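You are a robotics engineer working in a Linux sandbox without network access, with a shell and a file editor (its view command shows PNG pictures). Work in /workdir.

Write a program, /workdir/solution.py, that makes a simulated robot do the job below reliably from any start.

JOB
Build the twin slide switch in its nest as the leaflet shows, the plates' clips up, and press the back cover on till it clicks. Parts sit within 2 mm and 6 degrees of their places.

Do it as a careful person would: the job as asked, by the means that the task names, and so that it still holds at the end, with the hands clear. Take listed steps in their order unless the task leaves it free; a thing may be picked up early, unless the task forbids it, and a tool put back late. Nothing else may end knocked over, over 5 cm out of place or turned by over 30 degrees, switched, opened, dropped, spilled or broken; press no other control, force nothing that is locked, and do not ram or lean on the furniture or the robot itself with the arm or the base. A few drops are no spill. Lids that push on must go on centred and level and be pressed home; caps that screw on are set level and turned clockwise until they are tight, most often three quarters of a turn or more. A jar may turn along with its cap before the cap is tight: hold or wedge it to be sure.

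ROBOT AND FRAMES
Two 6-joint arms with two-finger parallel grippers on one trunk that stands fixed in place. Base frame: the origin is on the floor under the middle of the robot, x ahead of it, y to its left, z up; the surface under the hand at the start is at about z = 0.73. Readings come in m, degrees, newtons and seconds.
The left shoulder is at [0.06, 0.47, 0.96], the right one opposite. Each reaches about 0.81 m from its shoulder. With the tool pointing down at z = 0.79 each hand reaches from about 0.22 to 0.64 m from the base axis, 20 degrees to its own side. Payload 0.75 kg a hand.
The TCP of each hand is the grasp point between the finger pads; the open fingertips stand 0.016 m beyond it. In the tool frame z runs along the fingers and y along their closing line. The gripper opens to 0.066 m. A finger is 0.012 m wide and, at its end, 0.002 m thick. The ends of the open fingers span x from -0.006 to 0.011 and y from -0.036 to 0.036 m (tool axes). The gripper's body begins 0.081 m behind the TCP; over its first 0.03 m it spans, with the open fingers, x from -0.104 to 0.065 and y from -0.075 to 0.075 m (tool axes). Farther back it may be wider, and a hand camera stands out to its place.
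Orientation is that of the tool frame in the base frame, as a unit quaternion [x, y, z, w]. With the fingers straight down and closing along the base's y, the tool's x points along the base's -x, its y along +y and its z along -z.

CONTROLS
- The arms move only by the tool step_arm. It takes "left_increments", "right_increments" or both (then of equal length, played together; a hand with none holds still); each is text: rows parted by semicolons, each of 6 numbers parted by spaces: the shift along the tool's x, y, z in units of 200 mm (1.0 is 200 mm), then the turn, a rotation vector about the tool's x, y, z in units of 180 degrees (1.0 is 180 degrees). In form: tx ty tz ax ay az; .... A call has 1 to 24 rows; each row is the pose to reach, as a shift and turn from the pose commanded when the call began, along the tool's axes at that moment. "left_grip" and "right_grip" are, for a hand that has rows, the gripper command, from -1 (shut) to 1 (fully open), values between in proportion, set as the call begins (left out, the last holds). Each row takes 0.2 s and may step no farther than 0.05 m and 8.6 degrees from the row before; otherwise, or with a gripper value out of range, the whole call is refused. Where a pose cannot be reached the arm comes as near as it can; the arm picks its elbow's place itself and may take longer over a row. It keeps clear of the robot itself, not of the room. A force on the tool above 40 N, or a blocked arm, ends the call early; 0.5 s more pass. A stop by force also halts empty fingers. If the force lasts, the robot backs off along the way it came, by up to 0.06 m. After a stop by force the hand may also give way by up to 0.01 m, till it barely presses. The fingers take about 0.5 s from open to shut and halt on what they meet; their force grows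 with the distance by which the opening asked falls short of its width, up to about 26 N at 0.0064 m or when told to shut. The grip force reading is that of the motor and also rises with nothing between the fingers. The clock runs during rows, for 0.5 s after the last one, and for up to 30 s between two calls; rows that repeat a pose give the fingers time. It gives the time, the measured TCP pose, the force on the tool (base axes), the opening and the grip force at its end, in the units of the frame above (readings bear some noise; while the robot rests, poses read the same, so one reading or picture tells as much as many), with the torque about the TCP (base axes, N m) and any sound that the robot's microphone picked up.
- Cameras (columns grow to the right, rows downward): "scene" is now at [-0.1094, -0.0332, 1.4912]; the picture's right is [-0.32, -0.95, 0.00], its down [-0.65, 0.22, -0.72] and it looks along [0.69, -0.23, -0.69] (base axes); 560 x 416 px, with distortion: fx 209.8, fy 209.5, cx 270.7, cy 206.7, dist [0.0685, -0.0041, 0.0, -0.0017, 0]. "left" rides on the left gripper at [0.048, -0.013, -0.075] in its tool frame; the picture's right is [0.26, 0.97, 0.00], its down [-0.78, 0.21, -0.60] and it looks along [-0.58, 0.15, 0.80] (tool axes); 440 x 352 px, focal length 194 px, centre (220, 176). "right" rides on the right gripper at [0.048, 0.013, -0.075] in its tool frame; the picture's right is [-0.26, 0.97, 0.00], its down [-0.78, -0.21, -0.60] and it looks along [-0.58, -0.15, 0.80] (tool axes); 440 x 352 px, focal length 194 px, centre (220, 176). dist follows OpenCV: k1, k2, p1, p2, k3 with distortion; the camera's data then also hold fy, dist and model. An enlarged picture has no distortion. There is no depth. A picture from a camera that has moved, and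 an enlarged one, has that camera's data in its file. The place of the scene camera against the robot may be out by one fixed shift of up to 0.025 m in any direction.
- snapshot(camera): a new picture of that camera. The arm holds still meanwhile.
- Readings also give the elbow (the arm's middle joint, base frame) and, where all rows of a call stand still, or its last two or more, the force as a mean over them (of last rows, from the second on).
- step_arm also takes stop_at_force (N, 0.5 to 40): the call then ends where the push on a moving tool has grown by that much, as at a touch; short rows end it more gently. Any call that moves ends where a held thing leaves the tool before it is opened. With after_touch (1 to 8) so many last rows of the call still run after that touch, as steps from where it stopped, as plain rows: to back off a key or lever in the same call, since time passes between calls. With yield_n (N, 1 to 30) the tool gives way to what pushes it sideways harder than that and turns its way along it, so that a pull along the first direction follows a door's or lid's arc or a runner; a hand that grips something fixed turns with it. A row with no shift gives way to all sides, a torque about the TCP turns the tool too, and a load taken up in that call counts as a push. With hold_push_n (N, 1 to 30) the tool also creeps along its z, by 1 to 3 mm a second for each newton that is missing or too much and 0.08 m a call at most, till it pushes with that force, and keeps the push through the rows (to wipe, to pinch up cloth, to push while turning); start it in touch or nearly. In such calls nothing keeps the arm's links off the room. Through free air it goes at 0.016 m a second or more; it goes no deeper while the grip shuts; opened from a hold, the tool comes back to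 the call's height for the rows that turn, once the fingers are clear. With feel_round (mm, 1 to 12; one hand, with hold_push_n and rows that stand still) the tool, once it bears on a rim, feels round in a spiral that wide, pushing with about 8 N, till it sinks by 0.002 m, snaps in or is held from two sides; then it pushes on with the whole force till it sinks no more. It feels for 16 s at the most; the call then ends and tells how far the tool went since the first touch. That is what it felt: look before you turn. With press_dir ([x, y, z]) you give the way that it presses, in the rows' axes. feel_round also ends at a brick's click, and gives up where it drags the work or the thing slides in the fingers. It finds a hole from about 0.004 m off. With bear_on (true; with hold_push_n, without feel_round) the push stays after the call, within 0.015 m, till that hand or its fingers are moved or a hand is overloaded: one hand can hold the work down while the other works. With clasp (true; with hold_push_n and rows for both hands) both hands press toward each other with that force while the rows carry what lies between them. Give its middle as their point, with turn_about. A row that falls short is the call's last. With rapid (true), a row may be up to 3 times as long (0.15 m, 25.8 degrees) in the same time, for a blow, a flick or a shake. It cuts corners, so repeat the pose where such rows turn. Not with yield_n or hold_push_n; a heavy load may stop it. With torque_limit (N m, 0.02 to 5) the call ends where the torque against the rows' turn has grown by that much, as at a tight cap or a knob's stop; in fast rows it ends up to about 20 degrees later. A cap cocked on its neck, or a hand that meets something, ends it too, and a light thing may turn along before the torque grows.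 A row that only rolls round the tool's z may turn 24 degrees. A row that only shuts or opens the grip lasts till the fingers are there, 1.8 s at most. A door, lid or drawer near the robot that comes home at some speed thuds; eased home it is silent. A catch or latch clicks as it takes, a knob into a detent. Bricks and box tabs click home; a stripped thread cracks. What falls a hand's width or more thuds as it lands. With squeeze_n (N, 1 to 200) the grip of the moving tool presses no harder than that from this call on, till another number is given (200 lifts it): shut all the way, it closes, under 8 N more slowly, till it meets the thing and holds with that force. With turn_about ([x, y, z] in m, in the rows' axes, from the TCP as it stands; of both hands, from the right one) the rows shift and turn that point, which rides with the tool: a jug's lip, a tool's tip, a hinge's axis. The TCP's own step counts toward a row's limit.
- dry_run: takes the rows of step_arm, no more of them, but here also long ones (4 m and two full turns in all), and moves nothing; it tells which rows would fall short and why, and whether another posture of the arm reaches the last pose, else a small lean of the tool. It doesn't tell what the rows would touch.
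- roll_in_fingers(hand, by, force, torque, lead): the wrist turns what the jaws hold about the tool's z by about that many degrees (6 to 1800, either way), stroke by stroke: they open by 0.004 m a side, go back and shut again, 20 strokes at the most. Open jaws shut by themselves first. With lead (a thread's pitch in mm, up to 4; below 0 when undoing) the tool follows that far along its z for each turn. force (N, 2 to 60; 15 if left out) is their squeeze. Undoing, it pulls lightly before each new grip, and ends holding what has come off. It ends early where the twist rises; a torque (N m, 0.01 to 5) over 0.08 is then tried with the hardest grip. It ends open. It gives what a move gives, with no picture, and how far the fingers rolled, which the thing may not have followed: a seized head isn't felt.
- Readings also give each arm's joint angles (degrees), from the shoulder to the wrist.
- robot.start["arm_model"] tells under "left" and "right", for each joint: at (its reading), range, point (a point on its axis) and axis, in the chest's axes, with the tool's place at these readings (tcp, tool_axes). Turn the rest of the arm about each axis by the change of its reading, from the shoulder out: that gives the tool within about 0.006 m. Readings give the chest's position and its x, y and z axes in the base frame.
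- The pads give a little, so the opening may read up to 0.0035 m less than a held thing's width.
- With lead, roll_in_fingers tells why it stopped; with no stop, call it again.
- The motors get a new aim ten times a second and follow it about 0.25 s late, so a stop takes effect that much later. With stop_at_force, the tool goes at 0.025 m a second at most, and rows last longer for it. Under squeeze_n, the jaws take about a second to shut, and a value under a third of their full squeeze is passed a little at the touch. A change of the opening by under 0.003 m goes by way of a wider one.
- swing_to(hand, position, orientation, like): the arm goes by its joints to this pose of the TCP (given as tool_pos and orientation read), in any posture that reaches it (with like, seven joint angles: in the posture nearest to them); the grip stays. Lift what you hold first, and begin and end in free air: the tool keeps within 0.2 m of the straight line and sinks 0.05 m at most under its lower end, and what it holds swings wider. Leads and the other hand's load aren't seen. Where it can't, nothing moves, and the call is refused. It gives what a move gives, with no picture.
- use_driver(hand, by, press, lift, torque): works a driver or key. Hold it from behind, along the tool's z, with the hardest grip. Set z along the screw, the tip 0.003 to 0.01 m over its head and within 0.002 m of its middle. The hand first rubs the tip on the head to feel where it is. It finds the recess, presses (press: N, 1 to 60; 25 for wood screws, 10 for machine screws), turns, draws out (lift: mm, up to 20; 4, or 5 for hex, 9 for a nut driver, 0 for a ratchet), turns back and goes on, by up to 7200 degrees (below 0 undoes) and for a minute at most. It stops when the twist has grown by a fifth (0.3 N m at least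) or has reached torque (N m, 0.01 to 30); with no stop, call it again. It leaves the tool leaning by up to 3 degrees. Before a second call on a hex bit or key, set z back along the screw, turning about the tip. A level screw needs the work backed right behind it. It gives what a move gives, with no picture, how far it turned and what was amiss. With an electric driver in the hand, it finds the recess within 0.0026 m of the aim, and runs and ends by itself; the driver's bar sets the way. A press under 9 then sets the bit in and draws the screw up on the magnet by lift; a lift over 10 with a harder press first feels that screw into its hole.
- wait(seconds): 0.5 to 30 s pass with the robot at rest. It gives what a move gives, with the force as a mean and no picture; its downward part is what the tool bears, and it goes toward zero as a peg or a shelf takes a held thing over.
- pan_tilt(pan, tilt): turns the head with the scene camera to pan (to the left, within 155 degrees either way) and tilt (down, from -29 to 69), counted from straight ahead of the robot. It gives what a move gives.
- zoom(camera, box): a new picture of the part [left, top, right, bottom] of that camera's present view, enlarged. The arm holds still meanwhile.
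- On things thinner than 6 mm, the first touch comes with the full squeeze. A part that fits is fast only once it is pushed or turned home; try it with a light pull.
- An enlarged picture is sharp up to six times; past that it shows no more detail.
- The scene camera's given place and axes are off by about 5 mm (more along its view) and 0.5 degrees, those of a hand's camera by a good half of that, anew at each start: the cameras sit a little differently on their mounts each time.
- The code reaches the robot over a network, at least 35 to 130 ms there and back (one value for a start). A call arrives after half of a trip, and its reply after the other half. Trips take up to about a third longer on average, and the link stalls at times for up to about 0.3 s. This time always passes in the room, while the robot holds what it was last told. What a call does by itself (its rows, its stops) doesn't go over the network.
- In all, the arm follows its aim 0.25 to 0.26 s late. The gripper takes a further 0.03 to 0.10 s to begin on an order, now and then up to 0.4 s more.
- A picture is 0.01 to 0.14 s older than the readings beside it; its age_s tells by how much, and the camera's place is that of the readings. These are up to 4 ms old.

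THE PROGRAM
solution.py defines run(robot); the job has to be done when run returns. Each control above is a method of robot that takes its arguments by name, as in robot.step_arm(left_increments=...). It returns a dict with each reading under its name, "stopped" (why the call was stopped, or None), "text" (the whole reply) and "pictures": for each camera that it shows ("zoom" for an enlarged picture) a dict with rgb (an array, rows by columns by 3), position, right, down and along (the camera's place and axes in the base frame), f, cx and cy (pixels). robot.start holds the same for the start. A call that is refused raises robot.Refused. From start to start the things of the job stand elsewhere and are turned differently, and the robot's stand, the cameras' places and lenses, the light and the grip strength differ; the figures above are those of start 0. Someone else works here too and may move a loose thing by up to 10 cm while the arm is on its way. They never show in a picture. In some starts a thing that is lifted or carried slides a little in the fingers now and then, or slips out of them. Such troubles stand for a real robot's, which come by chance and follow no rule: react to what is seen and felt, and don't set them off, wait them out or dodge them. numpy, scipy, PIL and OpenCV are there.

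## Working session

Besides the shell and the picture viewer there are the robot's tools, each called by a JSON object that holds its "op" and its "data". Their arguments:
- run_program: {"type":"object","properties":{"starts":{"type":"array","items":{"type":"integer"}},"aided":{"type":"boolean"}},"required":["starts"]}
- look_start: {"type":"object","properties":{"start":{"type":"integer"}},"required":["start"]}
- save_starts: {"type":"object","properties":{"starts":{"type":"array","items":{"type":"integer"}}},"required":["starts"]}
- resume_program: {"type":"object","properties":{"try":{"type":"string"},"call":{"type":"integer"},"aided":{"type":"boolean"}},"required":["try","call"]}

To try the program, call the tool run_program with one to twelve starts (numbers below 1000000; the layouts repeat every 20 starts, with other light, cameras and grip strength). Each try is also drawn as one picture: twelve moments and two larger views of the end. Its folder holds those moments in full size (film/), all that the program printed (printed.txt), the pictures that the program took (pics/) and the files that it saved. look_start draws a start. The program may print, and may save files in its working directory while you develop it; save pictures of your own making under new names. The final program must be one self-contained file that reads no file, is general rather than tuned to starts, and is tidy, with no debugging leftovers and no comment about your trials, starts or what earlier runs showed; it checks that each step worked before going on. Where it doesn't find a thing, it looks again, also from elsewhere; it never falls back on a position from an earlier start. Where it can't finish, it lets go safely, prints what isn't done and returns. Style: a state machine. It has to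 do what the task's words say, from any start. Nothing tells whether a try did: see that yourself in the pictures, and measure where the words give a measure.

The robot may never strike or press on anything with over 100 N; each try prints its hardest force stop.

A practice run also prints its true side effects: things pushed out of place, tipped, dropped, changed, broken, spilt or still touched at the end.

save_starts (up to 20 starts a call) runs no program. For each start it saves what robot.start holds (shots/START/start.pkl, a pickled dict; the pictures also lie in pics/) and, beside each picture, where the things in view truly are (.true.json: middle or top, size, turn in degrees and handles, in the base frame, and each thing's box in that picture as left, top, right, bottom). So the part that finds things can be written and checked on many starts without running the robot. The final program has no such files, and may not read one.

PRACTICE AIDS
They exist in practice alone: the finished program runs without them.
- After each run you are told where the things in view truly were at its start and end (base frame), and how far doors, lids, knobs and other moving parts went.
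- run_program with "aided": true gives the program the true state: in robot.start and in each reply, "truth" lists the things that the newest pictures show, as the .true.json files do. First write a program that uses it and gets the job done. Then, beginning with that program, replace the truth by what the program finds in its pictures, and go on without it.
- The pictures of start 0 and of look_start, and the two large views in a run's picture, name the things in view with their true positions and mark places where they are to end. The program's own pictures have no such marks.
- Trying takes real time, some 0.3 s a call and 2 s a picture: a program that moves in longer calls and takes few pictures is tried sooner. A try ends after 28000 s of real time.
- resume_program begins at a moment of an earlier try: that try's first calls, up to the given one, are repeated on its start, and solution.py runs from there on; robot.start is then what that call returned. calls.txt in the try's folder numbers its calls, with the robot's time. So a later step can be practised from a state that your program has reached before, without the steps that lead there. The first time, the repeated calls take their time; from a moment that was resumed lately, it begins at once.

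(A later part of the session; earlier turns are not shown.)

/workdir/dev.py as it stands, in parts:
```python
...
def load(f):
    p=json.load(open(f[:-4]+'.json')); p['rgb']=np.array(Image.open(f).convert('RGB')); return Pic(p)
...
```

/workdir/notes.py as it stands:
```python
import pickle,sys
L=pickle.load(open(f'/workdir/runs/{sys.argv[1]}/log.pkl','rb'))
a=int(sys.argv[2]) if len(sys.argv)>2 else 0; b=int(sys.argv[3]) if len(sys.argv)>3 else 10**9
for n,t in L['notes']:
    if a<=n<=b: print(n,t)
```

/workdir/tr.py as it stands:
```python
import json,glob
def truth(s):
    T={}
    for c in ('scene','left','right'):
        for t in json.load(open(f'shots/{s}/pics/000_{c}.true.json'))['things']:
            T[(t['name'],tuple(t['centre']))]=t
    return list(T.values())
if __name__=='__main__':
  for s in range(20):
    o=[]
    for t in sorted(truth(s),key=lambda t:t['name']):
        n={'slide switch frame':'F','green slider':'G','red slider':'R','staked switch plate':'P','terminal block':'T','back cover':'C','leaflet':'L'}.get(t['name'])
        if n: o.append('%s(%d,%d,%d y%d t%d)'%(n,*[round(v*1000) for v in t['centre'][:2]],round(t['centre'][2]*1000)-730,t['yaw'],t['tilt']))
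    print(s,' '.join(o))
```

```bash
cd /workdir; sed -n 1,250p src/p6_job.py
```

```text
# ---------------------------------------------------------------- the job

class Job:
    """The state machine. Each state is a method that returns the next state, or None at the end."""
    HOVER = 55 * MM
    PATIENCE = 60
    GOOD = 0.45
    # Where the tries at a seat aim, relative to its middle (mm).
    AIMS = ((0, 0), (0, 0), (0, 0.9), (0, -0.9), (1, 0), (-1, 0))

    def __init__(self, robot):
        self.robot, self.bench = robot, Bench(robot)
        self.arms = [Arm(robot, side) for side in ('left', 'right')]
        self.steps, self.effort, self.tries, self.faults = list(STEPS), 0, 0, 0
        self.arm = self.part = self.route = self.pick = self.grasp = self.goal = None
        self.oriented, self.slider_offset = False, 0.0

    def run(self, state):
        while state:
            self.effort += 1
            if self.effort > self.PATIENCE + 10 * (self.grasp is not None):
                state = self.give_up
            enter(self, state)  #DBG
            try:
                state = state()
            except (Trouble, self.robot.Refused) as trouble:
                print(trouble)
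                dbg('TROUBLE', trouble)  #DBG
                state = None if state in (self.give_up, self.finish) else self.recover

    # states: getting to know the bench

    def prepare(self):
        for arm in self.arms:
            arm.relax()
            if not arm.calibrate():
                self.park(arm)
                arm.calibrate()
        return self.survey

    def survey(self):
        """Maps the bench with the arms out of the way, if need be with the head turned another way."""
        self.use(None)
        for pan in (0, 15, -15):
            self.bench.survey([step.kind for step in self.steps], pan)
            dbg('  found', *['%s%s' % (t.kind.name[:3], np.round(t.centre / MM).astype(int)) for t in self.bench.things])  #DBG
            if self.bench.fixtures and any(thing.kind is self.steps[0].kind for thing in self.bench.loose):
                return self.choose if self.oriented else self.orient
        print(f'the {self.steps[0].kind.name if self.bench.fixtures else "nest"} is nowhere to be seen')
        return self.give_up

    def orient(self):
        """Lets each hand look at two fixtures, so that its arm learns its biases."""
        self.oriented = True
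        bench, space, views = self.bench, Space(self.bench), pointing(np.array([-15, 0, 85]) * MM)
        for arm in self.arms:
            costs = np.array([space.cost(arm, shift(thing.centre) @ views, Arm.OPEN) for thing in bench.fixtures])
            costs[1:] += 3
            for k in [k for k in np.argsort(costs.min(1))[:2] if np.isfinite(costs[k].min())]:
                self.use(arm)
                arm.glide(space.path(arm, shift(bench.fixtures[k].centre) @ views[costs[k].argmin()]))
                self.sight(arm.look(self.surroundings(bench.fixtures[k])), bench.fixtures[k])
        return self.choose

    # states: taking a part

    def choose(self):
        """Decides on the next part: one that lies astray in the nest, else the one that the leaflet asks for."""
        bench, step = self.bench, self.steps[0]
        strays = [thing for thing in bench.loose if bench.support(thing.centre) is bench.nest]
        parts = strays or [thing for thing in bench.loose if thing.kind is step.kind]
        if not parts:
            return self.survey
        self.slider_offset = apply(inverse(self.base), bench.seated[-2].centre)[0] if step.kind is A_PLATE else 0.0
        routes = [Route(bench, self.arms, part, self.seats(step.release) if part.kind is step.kind else []) for part in parts]
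        picks = [min(route.best_pick(part.pose), route.best_pick(above(part.pose, 20 * MM), doubt=50), key=attrgetter('cost'))
                 for route, part in zip(routes, parts)]
        self.pick, self.route, self.part = min(zip(picks, routes, parts), key=lambda option: option[0].cost)
        dbg('  part', self.part.kind.name, 'pick', show_pick(self.pick))  #DBG
        if np.isinf(self.pick.cost):
            bench.letdowns.append((self.part.kind, self.part.centre))
            raise Trouble(f'no hand can get at the {self.part.kind.name}')
        return self.approach

    def approach(self):
        """Takes a hand over the part and finds the part with that hand's camera."""
        arm = self.use(self.pick.arm)
        arm.glide(Space(self.bench).path(arm, above(self.pick.pose, self.HOVER)), **arm.grip(Arm.OPEN))
        if not self.locate():
            self.bench.letdowns.append((self.part.kind, self.part.centre))
            return self.survey
        self.pick = self.route.best_pick(self.part.pose, arm)
        dbg('  pick', show_pick(self.pick))  #DBG
        if np.isinf(self.pick.cost):
            return self.choose
        return self.grip if self.pick.arm is arm and angle(self.pick.pose, arm.pose) < 25 * DEG else self.approach

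    def grip(self):
        """Comes close, measures the part once more and shuts the fingers on it."""
        arm, part, pick, kind = self.arm, self.part, self.pick, self.part.kind
        planned, spread = inverse(part.pose) @ pick.pose, (3, 3, 0.8, 0.6, 0.6, 3)
        arm.line(above(pick.pose, 20 * MM), **arm.grip(pick.opening))
        picture = arm.look(cube(part.centre, 0.7 * kind.shape.radius + 6 * MM))
        found = search(picture, kind.shape, kind.colour, [part.pose], 6 * MM, spread, self.around(part))
        found = measure(picture, kind.shape, kind.colour, [found.pose], spread, self.around(part))
        dbg('  low look q %.2f' % found.quality, difference(found.pose, part.pose) / UNITS)  #DBG
        if found.quality < self.GOOD:
            arm.rise(self.HOVER - 20 * MM)
            return self.approach
        part.pose = found.pose
        arm.lower_to(part.pose @ planned)
        arm.relax()
        if arm.pose[2, 3] > (part.pose @ planned)[2, 3] + 3.5 * MM:
            dbg('  HIGH', difference(arm.pose, part.pose @ planned) / UNITS)  #DBG
            arm.rise(self.HOVER)
            return self.approach
        # The jaws will centre the part and turn it square to them; most of any other miss stays.
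        nominal, pinch = inverse(pick.grasp), shift(apply(pick.grasp, Fingers.TIP))
        miss = difference(inverse(arm.pose) @ part.pose @ pinch, nominal @ pinch) * (1, 0, 1, 0.7, 1, 0.2)
        self.grasp = inverse(shift(miss[:3]) @ turn(miss[3:], Fingers.TIP) @ nominal)
        arm.jaws(0)
        dbg('  gap', arm.gap / MM, 'of', pick.width / MM)  #DBG
        if not self.holds():
            raise Trouble(f'the fingers missed the {kind.name}')
        return self.lift

    def lift(self):
        arm, part = self.arm, self.part
        self.bench.loose.remove(part)
        self.tries = 0
        if part.kind is self.steps[0].kind is A_PLATE and self.sits(part.pose, 5):
            return self.centre
        arm.rise(self.HOVER)
        self.measure_grasp(arm.look(apply(self.held, part.kind.shape.corners * 1.3)), 1.0)
        return self.carry

    def carry(self):
        """Takes the part to over its seat, or to a free spot if it can't be seated as it is held."""
        arm, bench = self.arm, self.bench
        may_seat = self.pick.final and self.tries < len(self.AIMS) and self.effort < self.PATIENCE
        self.goal, to_seat = self.route.destination(arm, self.grasp, self.pick.width, may_seat)
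        top = max(apply(thing.pose, thing.kind.shape.corners)[..., 2].max() for thing in [bench.nest] + bench.seated)
        arm.glide(Space(bench).path(arm, above(self.goal @ self.grasp, top + 22 * MM - self.goal[2, 3] if to_seat else 30 * MM)))
        return self.align if to_seat else self.set_down

    def set_down(self):
        """Stands the part on the bench, to be taken again in another way."""
        arm, part = self.arm, self.part
        self.measure_grasp(arm.look(apply(self.held, part.kind.shape.corners * 1.3)), 0.7)
        arm.lower_to(above(self.goal @ self.grasp, 3 * MM))
        ground = part.kind.bottom(self.goal)
        arm.touch_down(part.kind.bottom(self.held) - ground)
        dbg('  FELT bench at %.1f' % ((part.kind.bottom(self.held) - ground) / MM))  #DBG
        part.pose = part.kind.grounded(part.kind.levelled(self.held), ground)
        arm.relax()
        self.let_go(12 * MM)
        self.bench.loose.append(part)
        return self.choose

    # states: seating a part

    def align(self):
        """Brings the part to just over its seat, with the nest and the part in one picture."""
        arm, step = self.arm, self.steps[0]
        self.tries += 1
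        self.sight_nest()
        if not self.route.destination(arm, self.grasp, self.pick.width, True)[1]:
            return self.carry
        arm.line(self.seat(step.entry + 22) @ self.grasp)
        arm.lower_to(self.seat(step.entry + 4) @ self.grasp, learn=0.6)
        self.sight_nest()
        return self.insert

    def insert(self):
        """Lowers the part, feels for the way in if it lands on a rim, and lets go only if it has gone deep enough."""
        arm, step = self.arm, self.steps[0]
        for each in self.arms:
            each.heard_click = False
        aside = shift(np.r_[self.AIMS[(self.tries - 1) % len(self.AIMS)], 0] * MM)
        arm.lower_to(self.seat(step.entry - 0.5) @ aside @ self.grasp)
        self.sink()
        for radius in (1.4, 2, 2.5, 3, 3.4):
            level = self.standing
            if not step.margin - 0.5 < level < step.entry - step.release + 3:
                break
            arm.circle(self.seat(step.release + level) @ aside @ self.grasp, radius * MM)
            dbg('  FELT round', difference(inverse(self.seat(step.release)) @ self.held, np.eye(4)) / UNITS)  #DBG
            if self.standing < level - 1.2:
                self.sink()
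        if self.standing > step.margin:
            arm.rise((step.entry - step.release - self.standing + 22) * MM)
            return self.align if self.tries < len(self.AIMS) else self.carry
        return self.centre if step.kind is A_PLATE else self.release

    def centre(self):
        """Sweeps a plate along its channel, so that it drops between the lips of its slider and takes
        that along, and brings both to the middle."""
        self.slider_offset, lead = 0.0, 0.0
        for width, force in [(7.5, 1.5)] + [(3.5, 0.3)] * 5:
            seat = self.seat(self.steps[0].release + self.standing)
            self.arm.sweep(seat @ self.grasp, seat[:3, 0], lead, width * MM, force)
            off = apply(inverse(seat), self.held[:3, 3])[0]
            dbg('  CENTRE %.1f at %.1f' % (off / MM, self.standing))  #DBG
            if abs(off) < 0.45 * MM:
                break
            lead -= 0.8 * off
        return self.release

    def release(self):
        self.part.pose = self.seat(self.steps[0].height)
        if self.part.kind is not A_PLATE:
            self.arm.relax()
        self.let_go(5 * MM)
        return self.inspect

    def inspect(self):
        """Checks by a picture that the part sits in its place. If not, it counts as loose again."""
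        step, part, kind = self.steps[0], self.part, self.part.kind
        picture = self.sight_nest()
        poses = [self.seat(step.height) @ shift(along * MM * X) for along in (0, -2.2, 2.2)]
        found = measure(picture, kind.shape, kind.colour, poses, (2, 2, 0.5, 0.5, 0.5, 3), self.around(part), least=step.notice)
        dbg('  SEATED', kind.name, 'q %.2f' % found.quality, difference(inverse(self.seat(step.height)) @ found.pose, np.eye(4)) / UNITS)  #DBG
        part.pose = found.pose
        # A cover can only have come down that far around the frame.
        if kind is not THE_COVER and (found.quality < 0.4 or not self.sits(found.pose, step.play + 0.2 * self.faults)):
            print(f'the {kind.name} does not sit right yet')
            self.faults += 1
            self.bench.loose.append(part)
            return self.choose
        if kind is THE_FRAME:
            part.pose = facing_away(part.pose)
        self.bench.seated.append(part)
        self.steps.pop(0)
        self.effort = self.tries = self.faults = 0
        return self.choose if self.steps else self.press

    def press(self):
        """Pushes on the middle of the cover with the shut fingers, ever harder, till it clicks."""
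        bench, space, cover = self.bench, Space(self.bench), self.bench.seated[-1]
        self.tries += 1
        poses = shift(apply(cover.pose, 26 * MM * Z)) @ pointing(Fingers.TIP)
        costs = np.array([space.cost(arm, above(poses, 8 * MM), 0) + np.maximum(arm.joints(poses)[0][:, 1] / DEG - 56, 0)
                          + 3 * (1 + poses[:, 2, 2]) for arm in self.arms])
        side, k = np.unravel_index(costs.argmin(), costs.shape)
        arm, touch = self.use(self.arms[side]), inverse(cover.pose) @ poses[k]
        arm.glide(space.path(arm, above(poses[k], 35 * MM)))
        self.sight_nest()
        arm.line(above(cover.pose @ touch, 25 * MM), **arm.grip(0))
```

```bash
cd /workdir; sed -n 250,470p src/p6_job.py; cat src/devhook.py src/devjob.py
```

```text
        arm.line(above(cover.pose @ touch, 25 * MM), **arm.grip(0))
        arm.lower_to(above(cover.pose @ touch, 4 * MM))
        arm.touch_down(14 * MM)
        q = arm.q
        for force in range(4, 25, 4):
            was_home = self.clicked
            arm.press(q, force)
            dbg('  PRESS', force, difference(arm.pose, arm.true(q)) / UNITS, _LOG['calls'][-1][2][arm.side + '_mean force'])  #DBG
            if was_home and force > 8:
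                break
        arm.relax()
        arm.rise(45 * MM)
        return self.check_click

    def check_click(self):
        if self.clicked:
            return self.finish
        return self.press if self.tries < 3 else self.give_up

    def finish(self):
        self.use(None)
        print('The switch is built and its cover has clicked home.')

    # states: mishaps

    def recover(self):
        """Gets the hand clear after a step that didn't work, and goes on with the part if it is still held."""
        arm = self.arm
        for each in self.arms:
            each.relax()
        if self.grasp is not None and self.part not in self.bench.loose and self.holds():
            self.tries += 1
            arm.rise(20 * MM)
            return self.carry
        if self.grasp is not None:
            self.let_go(12 * MM)
        elif arm and arm.pose[2, 3] < BENCH + 0.1:
            arm.rise(45 * MM)
        return self.survey if self.steps else self.check_click

    def give_up(self):
        print('Not done:', ', '.join([f'seating the {step.kind.name}' for step in self.steps] + ['pressing the cover home']))
        if self.grasp is not None:
            with suppress(Trouble, self.robot.Refused):
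                self.arm.rise(self.bench.ground(*self.held[:2, 3]) - self.part.kind.bottom(self.held))
            self.let_go(12 * MM)
        self.use(None)

    # the hands

    def use(self, arm):
        """Makes an arm the working one and parks the other."""
        for other in self.arms:
            if other is not arm:
                self.park(other)
        self.arm = arm
        return arm

    def park(self, arm):
        target = shift(0.22, np.sign(arm.shoulder[1]) * 0.55, 1.0) @ turn(np.pi * Y)
        if norm(arm.pose[:3, 3] - target[:3, 3]) > 0.08:
            arm.glide(Space(self.bench).path(arm, target))

    def holds(self):
        return -4.5 * MM < self.arm.gap - self.pick.width < 2.5 * MM

    @property
    def held(self):
        return self.arm.pose @ inverse(self.grasp)

    @property
    def standing(self):
        """How much higher the held part is than where it may be let go (mm)."""
        return (self.held[2, 3] - self.seat(self.steps[0].release)[2, 3]) / MM

    @property
    def clicked(self):
        return any(arm.heard_click for arm in self.arms)

    def let_go(self, room):
        self.arm.jaws(self.pick.width + room)
        self.grasp = None
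        self.arm.rise(45 * MM)

    def sink(self):
        step = self.steps[0]
        self.arm.touch_down((self.standing - max(step.height + 0.7 - step.release, -3)) * MM)
        dbg('  FELT', difference(inverse(self.seat(step.release)) @ self.held, np.eye(4)) / UNITS)  #DBG

    # the seats

    @property
    def base(self):
        """The nest's pose; once the frame is in, the pose that the nest would have if the frame lay true in it."""
        seated = self.bench.seated
        return above(seated[0].pose, -STEPS[0].height * MM) if seated else self.bench.nest.pose

    def seats(self, height):
        """The poses in which the step's part is right, at some height (mm). A plate follows its slider."""
        step, base = self.steps[0], self.base
        free_to_slide = step.kind.shape in (SLIDER, PLATE)
        along = self.slider_offset or free_to_slide * apply(inverse(base), self.bench.nest.centre)[0] / 2
        seat = base @ shift(along, step.across * MM, height * MM)
        return [seat] if step.kind is A_PLATE else [seat, seat @ HALF_TURN]

    def seat(self, height):
        return min(self.seats(height), key=lambda pose: angle(pose, self.goal))

    def sits(self, pose, play):
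        miss = difference(inverse(self.seat(self.steps[0].height)) @ pose, np.eye(4)) / UNITS
        return np.all(np.abs(miss) < (play, 1.8, 3, 6, 3.3, 4))

    # the hands' cameras

    def around(self, thing):
        """Whatever may hide a thing from the hand's camera."""
        held = [] if self.grasp is None else [(self.part.kind.shape, self.held)]
        return [self.arm.fingers()] + held + self.bench.bodies(thing)

    def spread(self, thing):
        """How far from its place on the map the hand's camera may see a thing (mm, degrees)."""
        return np.hypot(self.arm.spread(thing.centre), thing.slack)

    def leeway(self, thing):
        return min(2.5 * self.spread(thing)[:2].max() + 4, 40) * MM

    def surroundings(self, thing):
        corners = apply(thing.pose, thing.kind.shape.corners.reshape(-1, 3))
        return np.concatenate([corners + 0.7 * self.leeway(thing) * way for way in (X, -X, Y, -Y)])

    def adopt(self, picture, thing, found, known):
        """Corrects the arm by a sighting of a large thing that lies level, and then the thing by the picture."""
        arm, kind, centre = self.arm, thing.kind, shift(thing.kind.shape.centre)
        if not arm.learn(found.pose @ centre, known @ centre, found.doubt + np.diag((thing.slack * UNITS) ** 2)):
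            return False
        seen = arm.pose @ arm.camera @ inverse(picture.pose) @ found.pose
        picture.pose = arm.pose @ arm.camera
        self.bench.move(thing, fit(picture, kind.shape, kind.colour, seen, thing.slack, self.around(thing), 1.2, known).pose)
        return True

    def sight(self, picture, fixture):
        """Finds a fixture in the hand's picture, and makes the arm, the map and the picture agree on it."""
        kind, spread = fixture.kind, self.spread(fixture)
        known = kind.grounded(kind.levelled(fixture.pose), BENCH)
        poses = [above(known, rise * spread[2] * MM) @ turn(twist * spread[5] * DEG * Z) for rise in (0, -1, 1) for twist in (0, -1, 1)]
        far = search(picture, kind.shape, kind.colour, poses, self.leeway(fixture), 2.5 * spread, self.around(fixture))
        near = search(picture, kind.shape, kind.colour, [known], 0, 1.5 * spread, self.around(fixture))
        found = near if near.quality + 0.15 / spread[:2].max() > far.quality else far
        dbg('  fixture', kind.name, 'q %.2f seen %.2f' % near[1:3], 'far %.2f' % far.quality, (far.pose - near.pose)[:3, 3] / MM, 'spread', spread)  #DBG
        if found.quality < 0.25 or not self.adopt(picture, fixture, found, known):
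            self.arm.doubt *= 1.5
            return False
        fixture.slack = np.array([0.7, 0.7, 0.6, 0.3, 0.3, 0.4])
        return True

    def sight_nest(self):
        """Measures the nest, the frame in it and the part in the fingers, all in one picture."""
        arm, bench = self.arm, self.bench
        held = np.empty((0, 3)) if self.grasp is None else apply(self.held, self.part.kind.shape.corners.reshape(-1, 3) * 1.1)
        for _ in range(3):
            picture = arm.look(np.r_[self.surroundings(bench.nest), held])
            if self.grasp is not None:
                self.measure_grasp(picture, 0.25, 1.0)
            if self.sight(picture, bench.nest):
                break
            arm.rise(12 * MM)
        else:
            raise Trouble('the hand camera cannot make out the nest')
        if bench.seated and self.steps:
            frame, middle = bench.seated[0], above(bench.nest.pose, STEPS[0].height * MM)
            found = fit(picture, FRAME, 'dark', middle, (0.6, 0.6, 0.05, 0.05, 0.05, 0.8), self.around(frame), 1.3)
            dbg('  frame q %.2f' % found.quality, difference(inverse(bench.nest.pose) @ found.pose, np.eye(4)) / UNITS)  #DBG
            correction = found.pose @ inverse(frame.pose)
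            for thing in bench.seated if found.quality > 0.3 else ():
                thing.pose = correction @ thing.pose
        return picture

    def locate(self):
        """Finds the part in the hand's picture, however it lies."""
        arm, bench, part, kind = self.arm, self.bench, self.part, self.part.kind
        fixture = bench.support(part.centre, 8 * MM)
        points = cube(part.centre, 0.7 * (self.leeway(part) + kind.shape.radius))
        picture = arm.look(np.r_[points, self.surroundings(fixture)] if fixture else points)
        if fixture:
            self.sight(picture, fixture)
        tight = np.hypot(arm.spread(part.centre), (20, 20, 0.7, 0.5, 0.5, 10))
        loose = np.hypot(tight, (0, 0, 2, 4, 4, 0))
        groups = [([part.pose], loose, 0.07)]
        for level in bench.levels(part.centre):
            poses = kind.lying(np.r_[part.centre[:2], level])
            groups += [([pose for pose in poses if lies_flat(pose)], tight, 0),
                       ([pose for pose in poses if not lies_flat(pose)], loose, 0.07)]
        options = []
        for poses, spread, handicap in (group for group in groups if group[0]):
            found = search(picture, kind.shape, kind.colour, poses, self.leeway(part), spread, self.around(part), 4)
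            options.append((found.quality - handicap - min(bench.misfit(kind.shape, found.pose) / (15 * MM), 0.2), found))
        found = max(options, key=lambda option: option[0])[1]
        dbg('  located q %.2f' % found.quality, show_pose(found.pose, kind), 'options', ' '.join('%.2f/%.2f' % (s, f.quality) for s, f in options))  #DBG
        if found.quality > self.GOOD:
            part.pose = found.pose
        return found.quality > self.GOOD

    def measure_grasp(self, picture, slack, least=0.65):
        """Measures where the part sits in the fingers, between whose pads it may have slid."""
        arm, kind = self.arm, self.part.kind
        if not self.holds():
            raise Trouble(f'the {kind.name} has slipped out of the fingers')
        spread = slack * np.array([1.5, 0.5, 1, 1.5, 2, 1.2])
        found = measure(picture, kind.shape, kind.colour, [self.held], spread, [arm.fingers()],
                        arm.pose[:3, :3], (4, 0.7, 4, 2, 10, 2), least)
        dbg('  in hand q %.2f' % found.quality, 'moved', difference(inverse(arm.pose) @ found.pose @ shift(kind.shape.centre), inverse(self.grasp) @ shift(kind.shape.centre)) / UNITS, 'gap %.1f' % (arm.gap / MM))  #DBG
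        self.grasp = inverse(found.pose) @ arm.pose


def run(robot):
    job = Job(robot)
    job.run(job.prepare)


# ================================================================ DEV HOOK (not in the final program)
import pickle as _pk, time as _time, traceback as _tb
np.set_printoptions(precision=2, suppress=True, linewidth=200)
_LOG = {'calls': [], 'fits': [], 'notes': []}
def dbg(*a):
    _LOG['notes'].append((len(_LOG['calls']) - 1, ' '.join(str(x) for x in a)))
class _Logged:
    def __init__(s, robot):
        s._r = robot; s.start = robot.start; s.Refused = robot.Refused
        _LOG['views'] = RESUME[2] if globals().get('RESUME') else {c: dict({k: np.array(p[k]).tolist() for k in ('f', 'cx', 'cy', 'position', 'right', 'down', 'along')}, rgb=np.shape(p['rgb'])) for c, p in robot.start['pictures'].items()}
        _LOG['calls'].append(('start', {}, {k: v for k, v in robot.start.items() if k != 'pictures'}))
    def __getattr__(s, name):
        if name.startswith('__'): raise AttributeError(name)
        def f(**kw):
            try: r = getattr(s._r, name)(**kw)
            except s.Refused as e:
                dbg('REFUSED', name, e); print('REFUSED', name, e); raise
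            _LOG['calls'].append((name, kw, {k: v for k, v in r.items() if k != 'pictures'}))
            for p in r.get('pictures', {}).values(): p['tag'] = len(_LOG['calls']) - 1
            return r
        return f
_pinit = Picture.__init__
def _pi(self, data):
    _pinit(self, data); self.tag = data.get('tag', 0)
Picture.__init__ = _pi
def _sname(sh):
    if isinstance(sh, Fingers): return ('Fingers', 2 * abs(sh.corners[0][0][1]))
    return next((k for k, v in globals().items() if v is sh and k.isupper()), '?')
_fit, _search, _depth = fit, search, [0]
def _rec(kind, picture, shape, pose, r, others):
    _LOG['fits'].append(dict(kind=kind, tag=picture.tag, cam=picture.pose.copy(), shape=_sname(shape), start=pose, pose=r.pose, q=r.quality, seen=r.seen,
                             others=[(_sname(s), T) for s, T in others]))
def fit(picture, shape, colour, pose, spread, others=(), *a, **k):
    r = _fit(picture, shape, colour, pose, spread, others, *a, **k)
    if not _depth[0]: _rec('fit', picture, shape, pose, r, others)
    return r
def search(picture, shape, colour, poses, radius, spread, others=(), *a, **k):
    _depth[0] += 1
    try: r = _search(picture, shape, colour, poses, radius, spread, others, *a, **k)
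    finally: _depth[0] -= 1
    _rec('search', picture, shape, poses[0], r, others)
    return r
_measure = measure
def measure(picture, shape, colour, pose, spread, others=(), *a, **k):
    _depth[0] += 1
    try: r = _measure(picture, shape, colour, pose, spread, others, *a, **k)
    finally: _depth[0] -= 1
    _rec('measure', picture, shape, pose, r, others)
    return r
_run = run
def run(robot):
    try: _run(_Logged(robot))
    except Exception: print(_tb.format_exc()[-900:])
    finally:
        if not globals().get('REPLAY'): _pk.dump(_LOG, open('log.pkl', 'wb'))

import io as _io, zlib as _zl, base64 as _b64
_LOG['states'] = []
class _P(_pk.Pickler):
    def persistent_id(s, o):
        if isinstance(o, _Logged): return 'robot'
        if isinstance(o, Picture): return 'None'
        if isinstance(o, (Kind, Shape, Step)): 
            if isinstance(o, Step): return 'STEPS[%d]' % STEPS.index(o)
            return next(k for k, v in globals().items() if v is o and k.isupper())
        if type(o).__module__ == __name__ and not isinstance(o, type):
            return None
        if isinstance(o, type) and o.__name__ in globals() and globals()[o.__name__] is o: return o.__name__
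def _freeze(job):
    f = _io.BytesIO(); _P(f).dump(job); return _zl.compress(f.getvalue(), 4)
def _thaw(blob, robot):
    u = _pk.Unpickler(_io.BytesIO(_zl.decompress(blob))); u.persistent_load = lambda k: eval(k, globals(), {'robot': robot}); return u.load()
def enter(job, state):
    t = [c[2]['time_s'] for c in _LOG['calls'] if 'time_s' in c[2]][-1]
    dbg(state.__name__.upper(), 't=%.0f' % t)
    if not globals().get('REPLAY'):
        _LOG['states'].append((len(_LOG['calls']) - 1, state.__name__, _freeze(job)))
    stop = globals().get('STOP')
    if stop and stop(job, state): raise SystemError('STOP')
def show_pose(T, kind):
    return '%s yaw %.0f tilt %.0f' % (np.round(apply(T, kind.shape.centre) / MM, 1), np.arctan2(T[1, 0], T[0, 0]) / DEG, np.arccos(min(1, T[2, 2])) / DEG)
def show_pick(p):
    return 'cost %.1f %s lean %.0f (on part %.0f) width %.0f open %.0f q %s' % (p.cost, p.arm.side, np.arccos(min(1, -p.pose[2, 2])) / DEG, np.arccos(min(1, -p.grasp[2, 2])) / DEG, p.width / MM, p.opening / MM, np.round(p.arm.joints(p.pose)[0] / DEG))
if globals().get('RESUME'):
    def _run(robot):
        robot.start = dict(robot.start, pictures={c: dict(v, rgb=np.zeros(v['rgb'])) for c, v in RESUME[2].items()})
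        job = _thaw(_b64.b64decode(RESUME[1]), robot)
        job.run(getattr(job, RESUME[0]))
```

```bash
cd /workdir; export OMP_NUM_THREADS=1 OPENBLAS_NUM_THREADS=1; cat seats.py ch.py; ls runs | tail -12; python3 seats.py 029_start37 029_start25
```

```text
# only the seating part of brief.py
import subprocess,sys,re
for r in sys.argv[1:]:
    t=subprocess.run(['python3','brief.py',r],capture_output=True,text=True).stdout; o=r
    for l in t.split('\n')[1:]:
        if not l: continue
        if ':su' in l and '!' not in l: o+=' |'+l.split()[0]; continue
        if re.search(r'set b-?[0-2]\.\d$',l) and '!' not in l and '<' not in l: o+=' |set'; continue
        l=re.sub(r'^\d+:ch\((\w+) (\S+) (\S) (\S+)\)',r'\1 \2\3\4',l); l=re.sub(r' \d+app\(q0\.[6-9]\d\)| \d+gri| \d+che| \d+fin| P\d+:\S+','',l)
        l=re.sub(r'\{q(\S+) (\S+) (\S+) -?0\.[0-2] -?0\.[0-3] -?0\.[0-3] \S+\}',r'{\1 \2 \3}',l)
        o+='\n  '+l
    print(o)
# python3 ch.py RUN a b near|far : truth (y off the nest's middle, z) of slider, plate, terminal in one channel, and the frame's y
import pickle,numpy as np,sys
L=pickle.load(open(f'/workdir/runs/{sys.argv[1]}/log.pkl','rb')); a,b=int(sys.argv[2]),int(sys.argv[3]); x0=.472 if sys.argv[4]=='near' else .508
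st={n:t.split()[0] for n,t in L['notes'] if t.split()[0].isupper() and ' t=' in t}
fr=[x for x in L['calls'][-1][2]['truth'] if 'frame' in x['name'] or 'cover' in x['name']] or [x for c in L['calls'][::-1] for x in c[2].get('truth',[]) if 'frame' in x['name']]
y0=round((fr[0]['centre'][1]*1e3+80)/50)*50-80; old={}; o=''
for n,c in enumerate(L['calls'][a:b+1],a):
    s=''
    for x in c[2].get('truth',[]):
        p=np.round(np.array(x['centre'])*1e3); k=[w for w in('frame','slider','plate','terminal','cover') if w in x['name'] and 'punch' not in x['name']]
        if not k or abs(p[1]-y0)>12 or p[2]>790 or abs(p[0]-(490 if k[0] in('frame','cover') else x0*1e3))>8: continue
        v='%s%d@%d'%(k[0][0].upper(),p[1]-y0,p[2]-700)+('/%d'%x['tilt'] if x['tilt']>1 else '')
        if old.get(k[0])!=v: s+=' '+v; old[k[0]]=v
    if s or n in st: o+=' |%d%s'%(n,s)+(' '+st[n][:4] if n in st else '')
print(sys.argv[1],o)
028_start18
028_start19
028_start5
028_start7
029_start21
029_start22
029_start25
029_start29
029_start32
029_start36
029_start37
029_start39
029_start37 |6:su
  frame 1.0L20 53a F4.2 ~3.4 ~3.0 ~3.4 ~0.7 F0.7 74{0.57 -0.8 -0.2}
  red 1.2L20 89a F-5.6 109{0.80 0.5 -0.6}
  green 1.2L10 125a F-3.1 144{0.80 -1.1 -0.3} |set
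  plate 1.8L20 191a F0.1 c-0.6@-0.8 c-0.7@-0.1 c-0.1@0.8 212{0.85 0.2 -0.0} |set
  plate 0.9L15 257a F0.4 c-0.2@0.1 276{0.82 -1.0 -0.6}
  plate 1.2L15 c-1.1@0.6 c0.6@1.1 c-0.8@1.1 c0.4@1.1 295{0.82 0.9 -0.1}
  terminal 3.2R35 313a F0.7 331{0.69 -0.4 0.3}
  terminal 3.9L20 348a F0.8 366{0.80 -1.1 -1.0} |set
  cover 3.4L15 411a F-0.7 432{0.79 0.2 -0.1} 432pre 442!HEARD snap!
029_start25 |6:su |set
  frame 1.4L20 78a F1.0 96{0.67 -0.3 -0.5} |set
  red 1.5L10 135a F-4.1 154{0.78 2.0 0.5}
  green 0.6L15 170a F-4.1 189{0.83 2.1 0.3} |set |set
  plate 2.1L25 256a F0.8 c0.4@0.2 277{0.80 0.9 -0.7}
  plate 2.2L20 c-0.5@0.8 c0.3@1.3 294{0.76 0.7 -0.2} |set
  plate 1.9L15 338a F0.6 c0.1@-0.1 357{0.88 -0.4 -0.4}
  terminal 1.4L25 371a F0.4 387{0.76 0.3 -0.4}
  terminal 1.2L20 401a F0.5 417{0.71 -0.0 -0.2} |set
  cover 3.7L15 461a F-0.9 482{0.93 -1.0 -0.6} 482pre 493!HEARD snap!
```

```bash
cd /workdir; cat d2.py; cat tt.py; cat ed.py; ls runs/029_start37 | head -20; cat runs/029_start37/printed.txt
```

```text
import os
def dbg(*a): pass
for _f in ('p1_base','p2_shapes','p3_vision','p4_arm','p5_plan','p6_job'):
    if os.path.exists(f'/workdir/src/{_f}.py'): exec(compile(open(f'/workdir/src/{_f}.py').read(),_f,'exec'))
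import json,glob,pickle,time,sys
from PIL import Image
np.set_printoptions(precision=2, suppress=True, linewidth=200)
def raw(f):
    p=json.load(open(f[:-4]+'.json')); p['rgb']=np.array(Image.open(f).convert('RGB')); return p
def load(f): return Picture(raw(f))
def zooms(run):
    fs=sorted(glob.glob(f'/workdir/runs/{run}/pics/*zoom.png'),key=lambda f:int(f.split('/')[-1].split('_')[0])); p=f'/workdir/runs/{run}/log.pkl'
    return fs[-sum(c[0]=='zoom' for c in pickle.load(open(p,'rb'))['calls']):] if os.path.exists(p) else fs
class Stub:
    def __init__(s,run):
        s.L=pickle.load(open(f'/workdir/runs/{run}/log.pkl','rb')); s.start=dict(s.L['calls'][0][2],pictures={c:raw(f'/workdir/runs/{run}/pics/000_{c}.png') for c in('left','right','scene')})
def draw(pic,items,scale=1.0,gain=1.3,text='',others=()):
    im=cv2.resize((255*(pic.rgb/255.)**(1/gain)).astype(np.uint8),None,fx=scale,fy=scale,interpolation=cv2.INTER_CUBIC)
    for k,(sh,T) in enumerate(items):
        P,E,w,_=edges_in_view(pic,sh,T,[o for j,o in enumerate(items) if j!=k]+list(others))
        for p,ww in zip(pic.pixels(apply(T,P)),w):
            cv2.circle(im,tuple((((p+.5)*scale-.5)*16).astype(int)),10,[(255,0,255),(255,255,0),(0,80,255)][k%3] if ww==1 else (0,255,255),-1,cv2.LINE_AA,4)
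    cv2.putText(im,text,(3,14),0,.45,(0,0,0),3); cv2.putText(im,text,(3,14),0,.45,(255,255,255),1)
    return im
def sheet(ims,cols=3,out='/tmp/m.png'):
    h=max(i.shape[0] for i in ims); w=max(i.shape[1] for i in ims)
    M=np.zeros((h*((len(ims)+cols-1)//cols),w*cols,3),np.uint8)
    for k,i in enumerate(ims): M[k//cols*h:k//cols*h+i.shape[0],k%cols*w:k%cols*w+i.shape[1]]=i
    Image.fromarray(M).save(out)
def tint(pic):
    cols={'green':(0,255,0),'red':(255,0,0),'brown':(200,130,0),'dark':(0,0,255),'pale':(255,255,255),'mat':(0,70,40)}
    return np.clip(sum(pic.colour(k)[...,None]*np.array(c) for k,c in cols.items()),0,255).astype(np.uint8)
exec(open('/workdir/tr.py').read().split('if __name')[0])
import pickle,numpy as np,sys
L=pickle.load(open(f'/workdir/runs/{sys.argv[1]}/log.pkl','rb')); a,b=int(sys.argv[2]),int(sys.argv[3]); name=sys.argv[4]; s=sys.argv[5] if len(sys.argv)>5 else 'left'
for n,c in enumerate(L['calls'][a:b+1],a):
    r=c[2]; t=[x for x in r.get('truth',[]) if name in x['name']]
    print(n,c[0],r.get(s+'_tool_pos',''),r.get(s+'_contact_force',''),r.get(s+'_finger_gap',''),r.get('time_s',''),[(x['centre'],x['yaw'],x['tilt']) for x in t])
class F:
    def __init__(s,n): s.p='/workdir/src/'+n+'.py'; s.s=open(s.p).read()
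    def __call__(s,a,b,n=1):
        assert s.s.count(a)==n,(a,s.s.count(a)); s.s=s.s.replace(a,b); open(s.p,'w').write(s.s)
    def between(s,a,b,new):
        assert s.s.count(a)==1,(a,s.s.count(a)); i=s.s.index(a); j=s.s.index(b,i); s.s=s.s[:i]+new+s.s[j:]; open(s.p,'w').write(s.s)
p1,p2,p3,p4,p5,p6=map(F,('p1_base','p2_shapes','p3_vision','p4_arm','p5_plan','p6_job'))
calls.txt
film
film.png
log.pkl
pics
printed.txt
solution.py
the switch plate does not sit right yet
The switch is built and its cover has clicked home.
```

```bash
cd /workdir; export OMP_NUM_THREADS=1 OPENBLAS_NUM_THREADS=1; python3 ch.py 029_start37 255 445 near; python3 ch.py 029_start25 254 495 far; python3 notes.py 029_start37 2>/dev/null | sed -n '/^348/,/^370/p' | cut -c1-200 | head -60
```

```text
029_start37  |255 F0@56 S-2@49 |256 CARR |257 ALIG |260 P-1@90 |262 P-2@73 |265 INSE |267 P-1@69 |268 P-1@66 |269 P-1@62 |270 P-2@61 CENT |271 S2@48 P1@60 |272 S-1@48 P0@60 RELE |273 F1@56 S0@49 |274 INSP |276 APPR |279 GRIP |286 S1@49 P1@61/2 CENT |288 S0@49 P0@60/2 |289 F0@56 S-1@49 P-2@61/2 |290 P0@61/2 |291 S-2@49 P-2@61/2 RELE |292 P-2@60 |293 INSP |295 APPR |301 GRIP |308 LIFT |311 CARR |313 ALIG |321 INSE |325 F1@57 P-1@61 |326 RELE |328 F1@56 P-1@60 |329 INSP |331 APPR |337 GRIP |344 LIFT |347 CARR |348 ALIG |353 T1@78 |356 INSE |358 F0@56 T1@74 |359 T0@72 P-2@60 |360 S-2@48 |361 S-3@48 T-1@71 P-3@60 RELE |362 F0@57 S-3@49 T-1@72 P-3@61 |363 F0@56 S-3@48 P-3@60 |364 INSP |366 APPR |372 GRIP |379 LIFT |382 CARR |384 SET_ |394 APPR |400 GRIP |407 LIFT |410 CARR |411 ALIG |416 C-1@82 |417 C-2@82 |419 INSE |420 S-2@48 T0@72 P-2@60 |421 C-1@79 |422 S-3@48 T-1@72 P-3@60 |423 C0@72 |424 C-1@71 |425 C-1@66 |426 F-1@56 |427 C-1@64 RELE |429 C0@64 |430 INSP |432 PRES |441 C-1@64 |442 C-1@63
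029_start25  |254 F-1@56 S-2@49 |255 CARR |256 ALIG |261 P-3@73 |262 P-3@72 |263 P-3@73 |264 INSE |266 P-2@68 |267 P-2@66 |268 P-2@62 |269 F-1@57 S-3@49 P-3@61 |270 P-4@61 |271 S-4@48 P-4@60 CENT |272 F0@56 S-2@48 P-1@60 |273 S-1@48 RELE |274 F1@57 S-1@49 P-1@61 |275 F0@56 P-1@60 INSP |277 APPR |280 GRIP |287 P-1@61 CENT |288 S0@48 P0@60 |289 S1@48 |290 S0@48 P-1@61 RELE |291 S0@49 P-1@60 |292 INSP |294 APPR |300 GRIP |307 LIFT |310 CARR |311 SET_ |321 APPR |327 GRIP |334 LIFT |337 CARR |338 ALIG |346 INSE |351 CENT |352 P0@60 |353 S0@48 RELE |354 F1@57 S0@49 P0@61 |355 F0@56 P0@60 INSP |357 APPR |360 GRIP |367 LIFT |370 CARR |371 ALIG |376 T0@79 |377 T0@78 |378 T0@79 |379 INSE |381 T1@74 |382 S0@48 T0@72 RELE |383 S0@49 |384 S0@48 |385 INSP |387 APPR |390 GRIP |397 LIFT |400 CARR |401 ALIG |409 INSE |412 RELE |415 INSP |417 APPR |423 GRIP |430 LIFT |433 CARR |434 SET_ |444 APPR |450 GRIP |457 LIFT |460 CARR |461 ALIG |466 C1@83 |467 C1@82 |469 INSE |471 C0@79 |472 F-1@56 S-1@48 P-2@60 T-1@72 C-1@77 |473 C-1@75 |474 F0@56 P-1@60 C0@69 |475 C0@67 |476 F-1@56 P-2@60 C-1@66 |477 C-1@64 RELE |480 INSP |482 PRES |492 C-1@63
348 ALIGN t=629
350     near 0.76 far 0.83 apart 0.12 [-0.42  0.09  1.01  0.63 -0.63  0.12]
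350   in hand q 0.76 moved [0.   0.01 0.01 0.   0.04 0.01] gap 15.6
350   fixture nest q 0.69 seen 0.54 far 0.70 [-0.03 -0.05  0.11] spread [1.04 1.02 1.02 0.36 0.39 0.44]
350   learn left [-0.34  0.73 -0.06  0.16 -0.04 -0.09] chi 1 sd [0.73 0.73 1.38 0.73 2.18 0.5 ]
350     bias [ 0.49  0.26 -0.1   3.98  0.43  1.31] [ 1.51 -7.82  0.5 ]
350   frame q 0.50 [-0.28  0.55 15.8  -0.   -0.   -0.01]
353   swing end [-0.44  0.78 -0.12  0.05 -0.17 -0.35]
354   lower_to miss [-0.35  0.58 -0.54  0.01 -0.13 -0.34] q [-42.  53.  59. -20.  54.  52.] travel [ 0.25  3.2  -2.2  -0.78  0.82  0.6 ]
356     near 0.82 far 0.85 apart 0.09 [-0.23  0.08  0.58  0.02 -0.8  -0.11]
356   in hand q 0.82 moved [-0.04 -0.   -0.01 -0.01 -0.05 -0.02] gap 15.6
356   fixture nest q 0.68 seen 0.48 far 0.69 [-0.11 -0.    0.22] spread [1.03 1.01 1.03 0.36 0.39 0.44]
356   learn left [-0.83  0.13  0.26  0.06 -0.14 -0.2 ] chi 1 sd [0.75 0.84 1.03 1.58 1.35 0.55]
356     bias [ 0.47  0.23 -0.04  4.03  0.39  1.33] [ 1.24 -7.87  0.59]
356   frame q 0.53 [-0.22  0.56 15.8   0.    0.   -0.15]
356 INSERT t=636
358   lower_to miss [-0.96  0.33  0.    0.3   0.08  0.13] q [-42.  54.  59. -20.  54.  51.] travel [ 0.25  3.19 -2.2  -0.8   0.76  0.6 ]
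359   sink miss [-0.11 -0.48  1.45 -0.06  0.14  0.18]
360   sink miss [ 0.11 -0.5   4.16 -0.22 -0.02  0.2 ]
361   sink miss [ 0.75 -1.63  6.96 -0.37 -0.36  0.1 ]
361   FELT [-1.59 -0.47  0.77  0.39  0.12 -0.06]
361 RELEASE t=642
364 INSPECT t=646
366   fixture nest q 0.78 seen 0.64 far 0.81 [-0.07 -0.05  0.21] spread [1.05 1.04 1.04 0.36 0.39 0.44]
366   learn left [1.06 0.47 0.14 0.32 0.06 0.2 ] chi 2 sd [0.71 0.72 0.79 0.51 0.93 0.45]
366     bias [ 0.55  0.22 -0.04  4.09  0.38  1.33] [ 1.02 -8.36  0.65]
366   frame q 0.53 [ 0.34  0.63 15.8  -0.    0.    0.03]
366     near 0.80 far 0.88 apart 0.13 [-0.08  0.2   0.52 -1.13  0.1  -0.14]
366   SEATED terminal block q 0.80 [-1.12 -0.99  0.06  0.01  0.01 -0.08]
366 CHOOSE t=647
366   part back cover pick cost 7.4 right lean 0 (on part 0) width 59 open 66 q [ 28.  30. 111.  -1.  38.  97.]
366 APPROACH t=647
372   located q 0.57 [ 423.8 -276.   742.5] yaw 27 tilt 0 options 0.52/0.59 0.57/0.57
372   pick cost 7.6 right lean 0 (on part 0) width 59 open 66 q [ 28.  30. 111.  -1.  37.  94.]
372 GRIP t=665
375     near 0.85 far 0.86 apart 0.04 [-0.04 -0.04 -0.06 -0.19  0.48 -0.07]
375   low look q 0.85 [ 0.51 -0.23  0.1   0.11  0.25 -0.02]
377   lower_to miss [-0.29 -0.24  1.61  0.18 -0.19 -0.14] q [ 28.  30. 111.  -1.  38.  93.] travel [-0.25  3.74 -1.4   0.8  -0.78 -0.87]
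379   gap 57.7 of 58.6
379 LIFT t=675
382     near 0.85 far 0.85 apart 0.01 [ 0.01 -0.01 -0.02  0.02  0.01  0.01]
382   in hand q 0.85 moved [ 0.09 -0.07 -0.27  0.15 -0.05  0.03] gap 57.7
382 CARRY t=679
384 SET_DOWN t=686
386     near 0.88 far 0.89 apart 0.02 [-0.   -0.03  0.02  0.14  0.    0.03]
386   in hand q 0.88 moved [ 0.1  -0.24  0.04  0.12 -0.    0.04] gap 57.7
388   lower_to miss [-0.08 -0.29  0.8  -0.23 -0.13 -0.08] q [ 62.  51.  68.  -1.  60. -26.] travel [-0.25  2.84 -1.2   0.77 -0.78 -0.61]
389   sink miss [ 0.31  0.63  2.11  0.14 -0.39 -0.06]
390   sink miss [ 1.32  2.46  5.32  0.61 -0.29  0.03]
391   sink miss [ 1.54  2.89  8.33  0.67 -0.43  0.03]
391   FELT bench at 2.0
394 CHOOSE t=695
394   part back cover pick cost 3.4 left lean 15 (on part 15) width 59 open 66 q [-57.  44.  84. -17.  40.  41.]
394 APPROACH t=695
400   located q 0.75 [332.8  -0.3 743.8] yaw 0 tilt 0 options 0.71/0.78 0.75/0.75
400   pick cost 3.5 left lean 15 (on part 15) width 59 open 66 q [-57.  44.  83. -17.  40.  41.]
400 GRIP t=715
403     near 0.85 far 0.87 apart 0.04 [-0.03  0.04  0.06  0.02  0.38 -0.08]
403   low look q 0.85 [ 0.39 -0.07  0.25 -0.28  0.29 -0.03]
405   lower_to miss [-1.03  1.6   0.48  0.27  0.15  0.13] q [-57.  44.  83. -17.  41.  41.] travel [-0.25  2.88 -1.2   0.8  -0.79 -0.6 ]
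```

```bash
cd /workdir; export OMP_NUM_THREADS=1 OPENBLAS_NUM_THREADS=1; cat > a_.py <<'E'
import pickle
L=pickle.load(open('runs/029_start37/log.pkl','rb'))
for n in (276,295):
    c=L['calls'][n]; print(n,c[0],c[1])
    for x in c[2].get('truth',[]): print('  ',x)
E
python3 a_.py; cat big.py
```

```text
276 zoom {'camera': 'left', 'box': [85, 15, 309, 194]}
   {'name': 'slide switch frame', 'centre': [0.489, 0.021, 0.756], 'size': [0.059, 0.063, 0.021], 'yaw': 90.0, 'tilt': 0, 'foot_top_z': [0.746, 0.767]}
   {'name': 'green slider', 'centre': [0.472, 0.02, 0.749], 'size': [0.042, 0.017, 0.025], 'yaw': -90.0, 'tilt': 0, 'foot_top_z': [0.736, 0.761]}
   {'name': 'red slider', 'centre': [0.507, 0.02, 0.749], 'size': [0.042, 0.017, 0.025], 'yaw': -90.0, 'tilt': 0, 'foot_top_z': [0.736, 0.761]}
   {'name': 'staked switch plate', 'centre': [0.507, 0.021, 0.76], 'size': [0.037, 0.017, 0.005], 'yaw': -90.0, 'tilt': 0, 'foot_top_z': [0.758, 0.763]}
   {'name': 'terminal block', 'centre': [0.601, 0.103, 0.739], 'size': [0.047, 0.017, 0.018], 'yaw': 147.0, 'tilt': 0, 'foot_top_z': [0.73, 0.748]}
   {'name': 'staked switch plate', 'centre': [0.471, 0.02, 0.76], 'size': [0.037, 0.017, 0.005], 'yaw': -90.0, 'tilt': 0, 'foot_top_z': [0.758, 0.763]}
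   {'name': 'terminal block', 'centre': [0.517, -0.209, 0.739], 'size': [0.047, 0.017, 0.018], 'yaw': 144.0, 'tilt': 0, 'foot_top_z': [0.73, 0.748]}
   {'name': 'back cover', 'centre': [0.408, -0.283, 0.742], 'size': [0.059, 0.063, 0.025], 'yaw': -157.0, 'tilt': 0, 'foot_top_z': [0.73, 0.755]}
   {'name': 'leaflet', 'centre': [0.783, -0.003, 0.863], 'size': [0.42, 0.193, 0.265], 'yaw': -85.0, 'tilt': 0, 'foot_top_z': [0.73, 0.995]}
   {'name': 'die spring', 'centre': [0.46, -0.695, 0.752], 'size': [0.024, 0.024, 0.044], 'yaw': -90.0, 'tilt': 0, 'foot_top_z': [0.73, 0.774]}
   {'name': 'nest insert', 'centre': [0.465, -0.395, 0.737], 'size': [0.068, 0.044, 0.014], 'yaw': -94.0, 'tilt': 0, 'foot_top_z': [0.73, 0.744]}
   {'name': 'guide pillar', 'centre': [0.65, -0.34, 0.78], 'size': [0.012, 0.012, 0.092], 'yaw': -90.0, 'tilt': 0, 'foot_top_z': [0.734, 0.826]}
   {'name': 'die spring', 'centre': [0.46, -0.76, 0.752], 'size': [0.024, 0.024, 0.044], 'yaw': -90.0, 'tilt': 0, 'foot_top_z': [0.73, 0.774]}
   {'name': 'guide pillar', 'centre': [0.65, -0.38, 0.78], 'size': [0.012, 0.012, 0.092], 'yaw': -90.0, 'tilt': 0, 'foot_top_z': [0.734, 0.826]}
295 zoom {'camera': 'left', 'box': [92, 25, 306, 196]}
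   {'name': 'slide switch frame', 'centre': [0.489, 0.02, 0.756], 'size': [0.059, 0.063, 0.021], 'yaw': 90.0, 'tilt': 0, 'foot_top_z': [0.746, 0.767]}
   {'name': 'green slider', 'centre': [0.471, 0.018, 0.749], 'size': [0.042, 0.017, 0.025], 'yaw': -90.0, 'tilt': 0, 'foot_top_z': [0.736, 0.761]}
   {'name': 'red slider', 'centre': [0.507, 0.02, 0.749], 'size': [0.042, 0.017, 0.025], 'yaw': -91.0, 'tilt': 0, 'foot_top_z': [0.736, 0.761]}
   {'name': 'staked switch plate', 'centre': [0.507, 0.02, 0.76], 'size': [0.037, 0.017, 0.005], 'yaw': -90.0, 'tilt': 0, 'foot_top_z': [0.758, 0.763]}
   {'name': 'terminal block', 'centre': [0.601, 0.103, 0.739], 'size': [0.047, 0.017, 0.018], 'yaw': 147.0, 'tilt': 0, 'foot_top_z': [0.73, 0.748]}
   {'name': 'staked switch plate', 'centre': [0.471, 0.018, 0.76], 'size': [0.037, 0.017, 0.005], 'yaw': -90.0, 'tilt': 0, 'foot_top_z': [0.758, 0.763]}
   {'name': 'terminal block', 'centre': [0.517, -0.209, 0.739], 'size': [0.047, 0.017, 0.018], 'yaw': 144.0, 'tilt': 0, 'foot_top_z': [0.73, 0.748]}
   {'name': 'back cover', 'centre': [0.408, -0.283, 0.742], 'size': [0.059, 0.063, 0.025], 'yaw': -157.0, 'tilt': 0, 'foot_top_z': [0.73, 0.755]}
   {'name': 'leaflet', 'centre': [0.783, -0.003, 0.863], 'size': [0.42, 0.193, 0.265], 'yaw': -85.0, 'tilt': 0, 'foot_top_z': [0.73, 0.995]}
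   {'name': 'die spring', 'centre': [0.46, -0.695, 0.752], 'size': [0.024, 0.024, 0.044], 'yaw': -90.0, 'tilt': 0, 'foot_top_z': [0.73, 0.774]}
   {'name': 'guide pillar', 'centre': [0.65, -0.34, 0.78], 'size': [0.012, 0.012, 0.092], 'yaw': -90.0, 'tilt': 0, 'foot_top_z': [0.734, 0.826]}
   {'name': 'nest insert', 'centre': [0.465, -0.395, 0.737], 'size': [0.068, 0.044, 0.014], 'yaw': -94.0, 'tilt': 0, 'foot_top_z': [0.73, 0.744]}
   {'name': 'die spring', 'centre': [0.46, -0.76, 0.752], 'size': [0.024, 0.024, 0.044], 'yaw': -90.0, 'tilt': 0, 'foot_top_z': [0.73, 0.774]}
   {'name': 'guide pillar', 'centre': [0.65, -0.38, 0.78], 'size': [0.012, 0.012, 0.092], 'yaw': -90.0, 'tilt': 0, 'foot_top_z': [0.734, 0.826]}
# python3 big.py RUN tag [tag..] : large overlay of the last fit of each shape
from d2 import *
run=sys.argv[1]; L=pickle.load(open(f'runs/{run}/log.pkl','rb'))
def sh(n): return Fingers(n[1]) if isinstance(n,tuple) else globals()[n]
Zs=dict(zip([n for n,c in enumerate(L['calls']) if c[0]=='zoom'],zooms(run)))
ims=[]; W=int(os.environ.get('W',800)); G=float(os.environ.get('G',1.3))
for tag in map(int,sys.argv[2:]):
    pic=load(Zs[tag]); fits={str(r['shape']):r for r in L['fits'] if r['tag']==tag} if not os.environ.get('RAW') else {}
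    im=(255*(pic.rgb/255.)**(1/G)).astype(np.uint8); s=W/im.shape[1]; im=cv2.resize(im,None,fx=s,fy=s,interpolation=cv2.INTER_CUBIC); txt=str(tag)
    for k,r in enumerate(fits.values()):
        pic.pose=r['cam']; others=[(sh(n),T) for n,T in r['others']]
        P,E,w,_=edges_in_view(pic,sh(r['shape']),r['pose'],others)
        for p in pic.pixels(apply(r['pose'],P)):
            cv2.circle(im,tuple((((p+.5)*s-.5)*16).astype(int)),12,[(255,0,255),(255,0,0),(0,255,255),(255,255,0)][k%4],-1,cv2.LINE_AA,4)
        txt+=' %s%.2f'%(str(r['shape'])[:2],r['q'])
    cv2.putText(im,txt,(3,14),0,.45,(0,0,0),3); cv2.putText(im,txt,(3,14),0,.45,(255,255,255),1); ims.append(im)
if os.path.exists('/tmp/m.png'): os.remove('/tmp/m.png')
sheet(ims,min(len(ims),int(os.environ.get('C',1700//W))))
```

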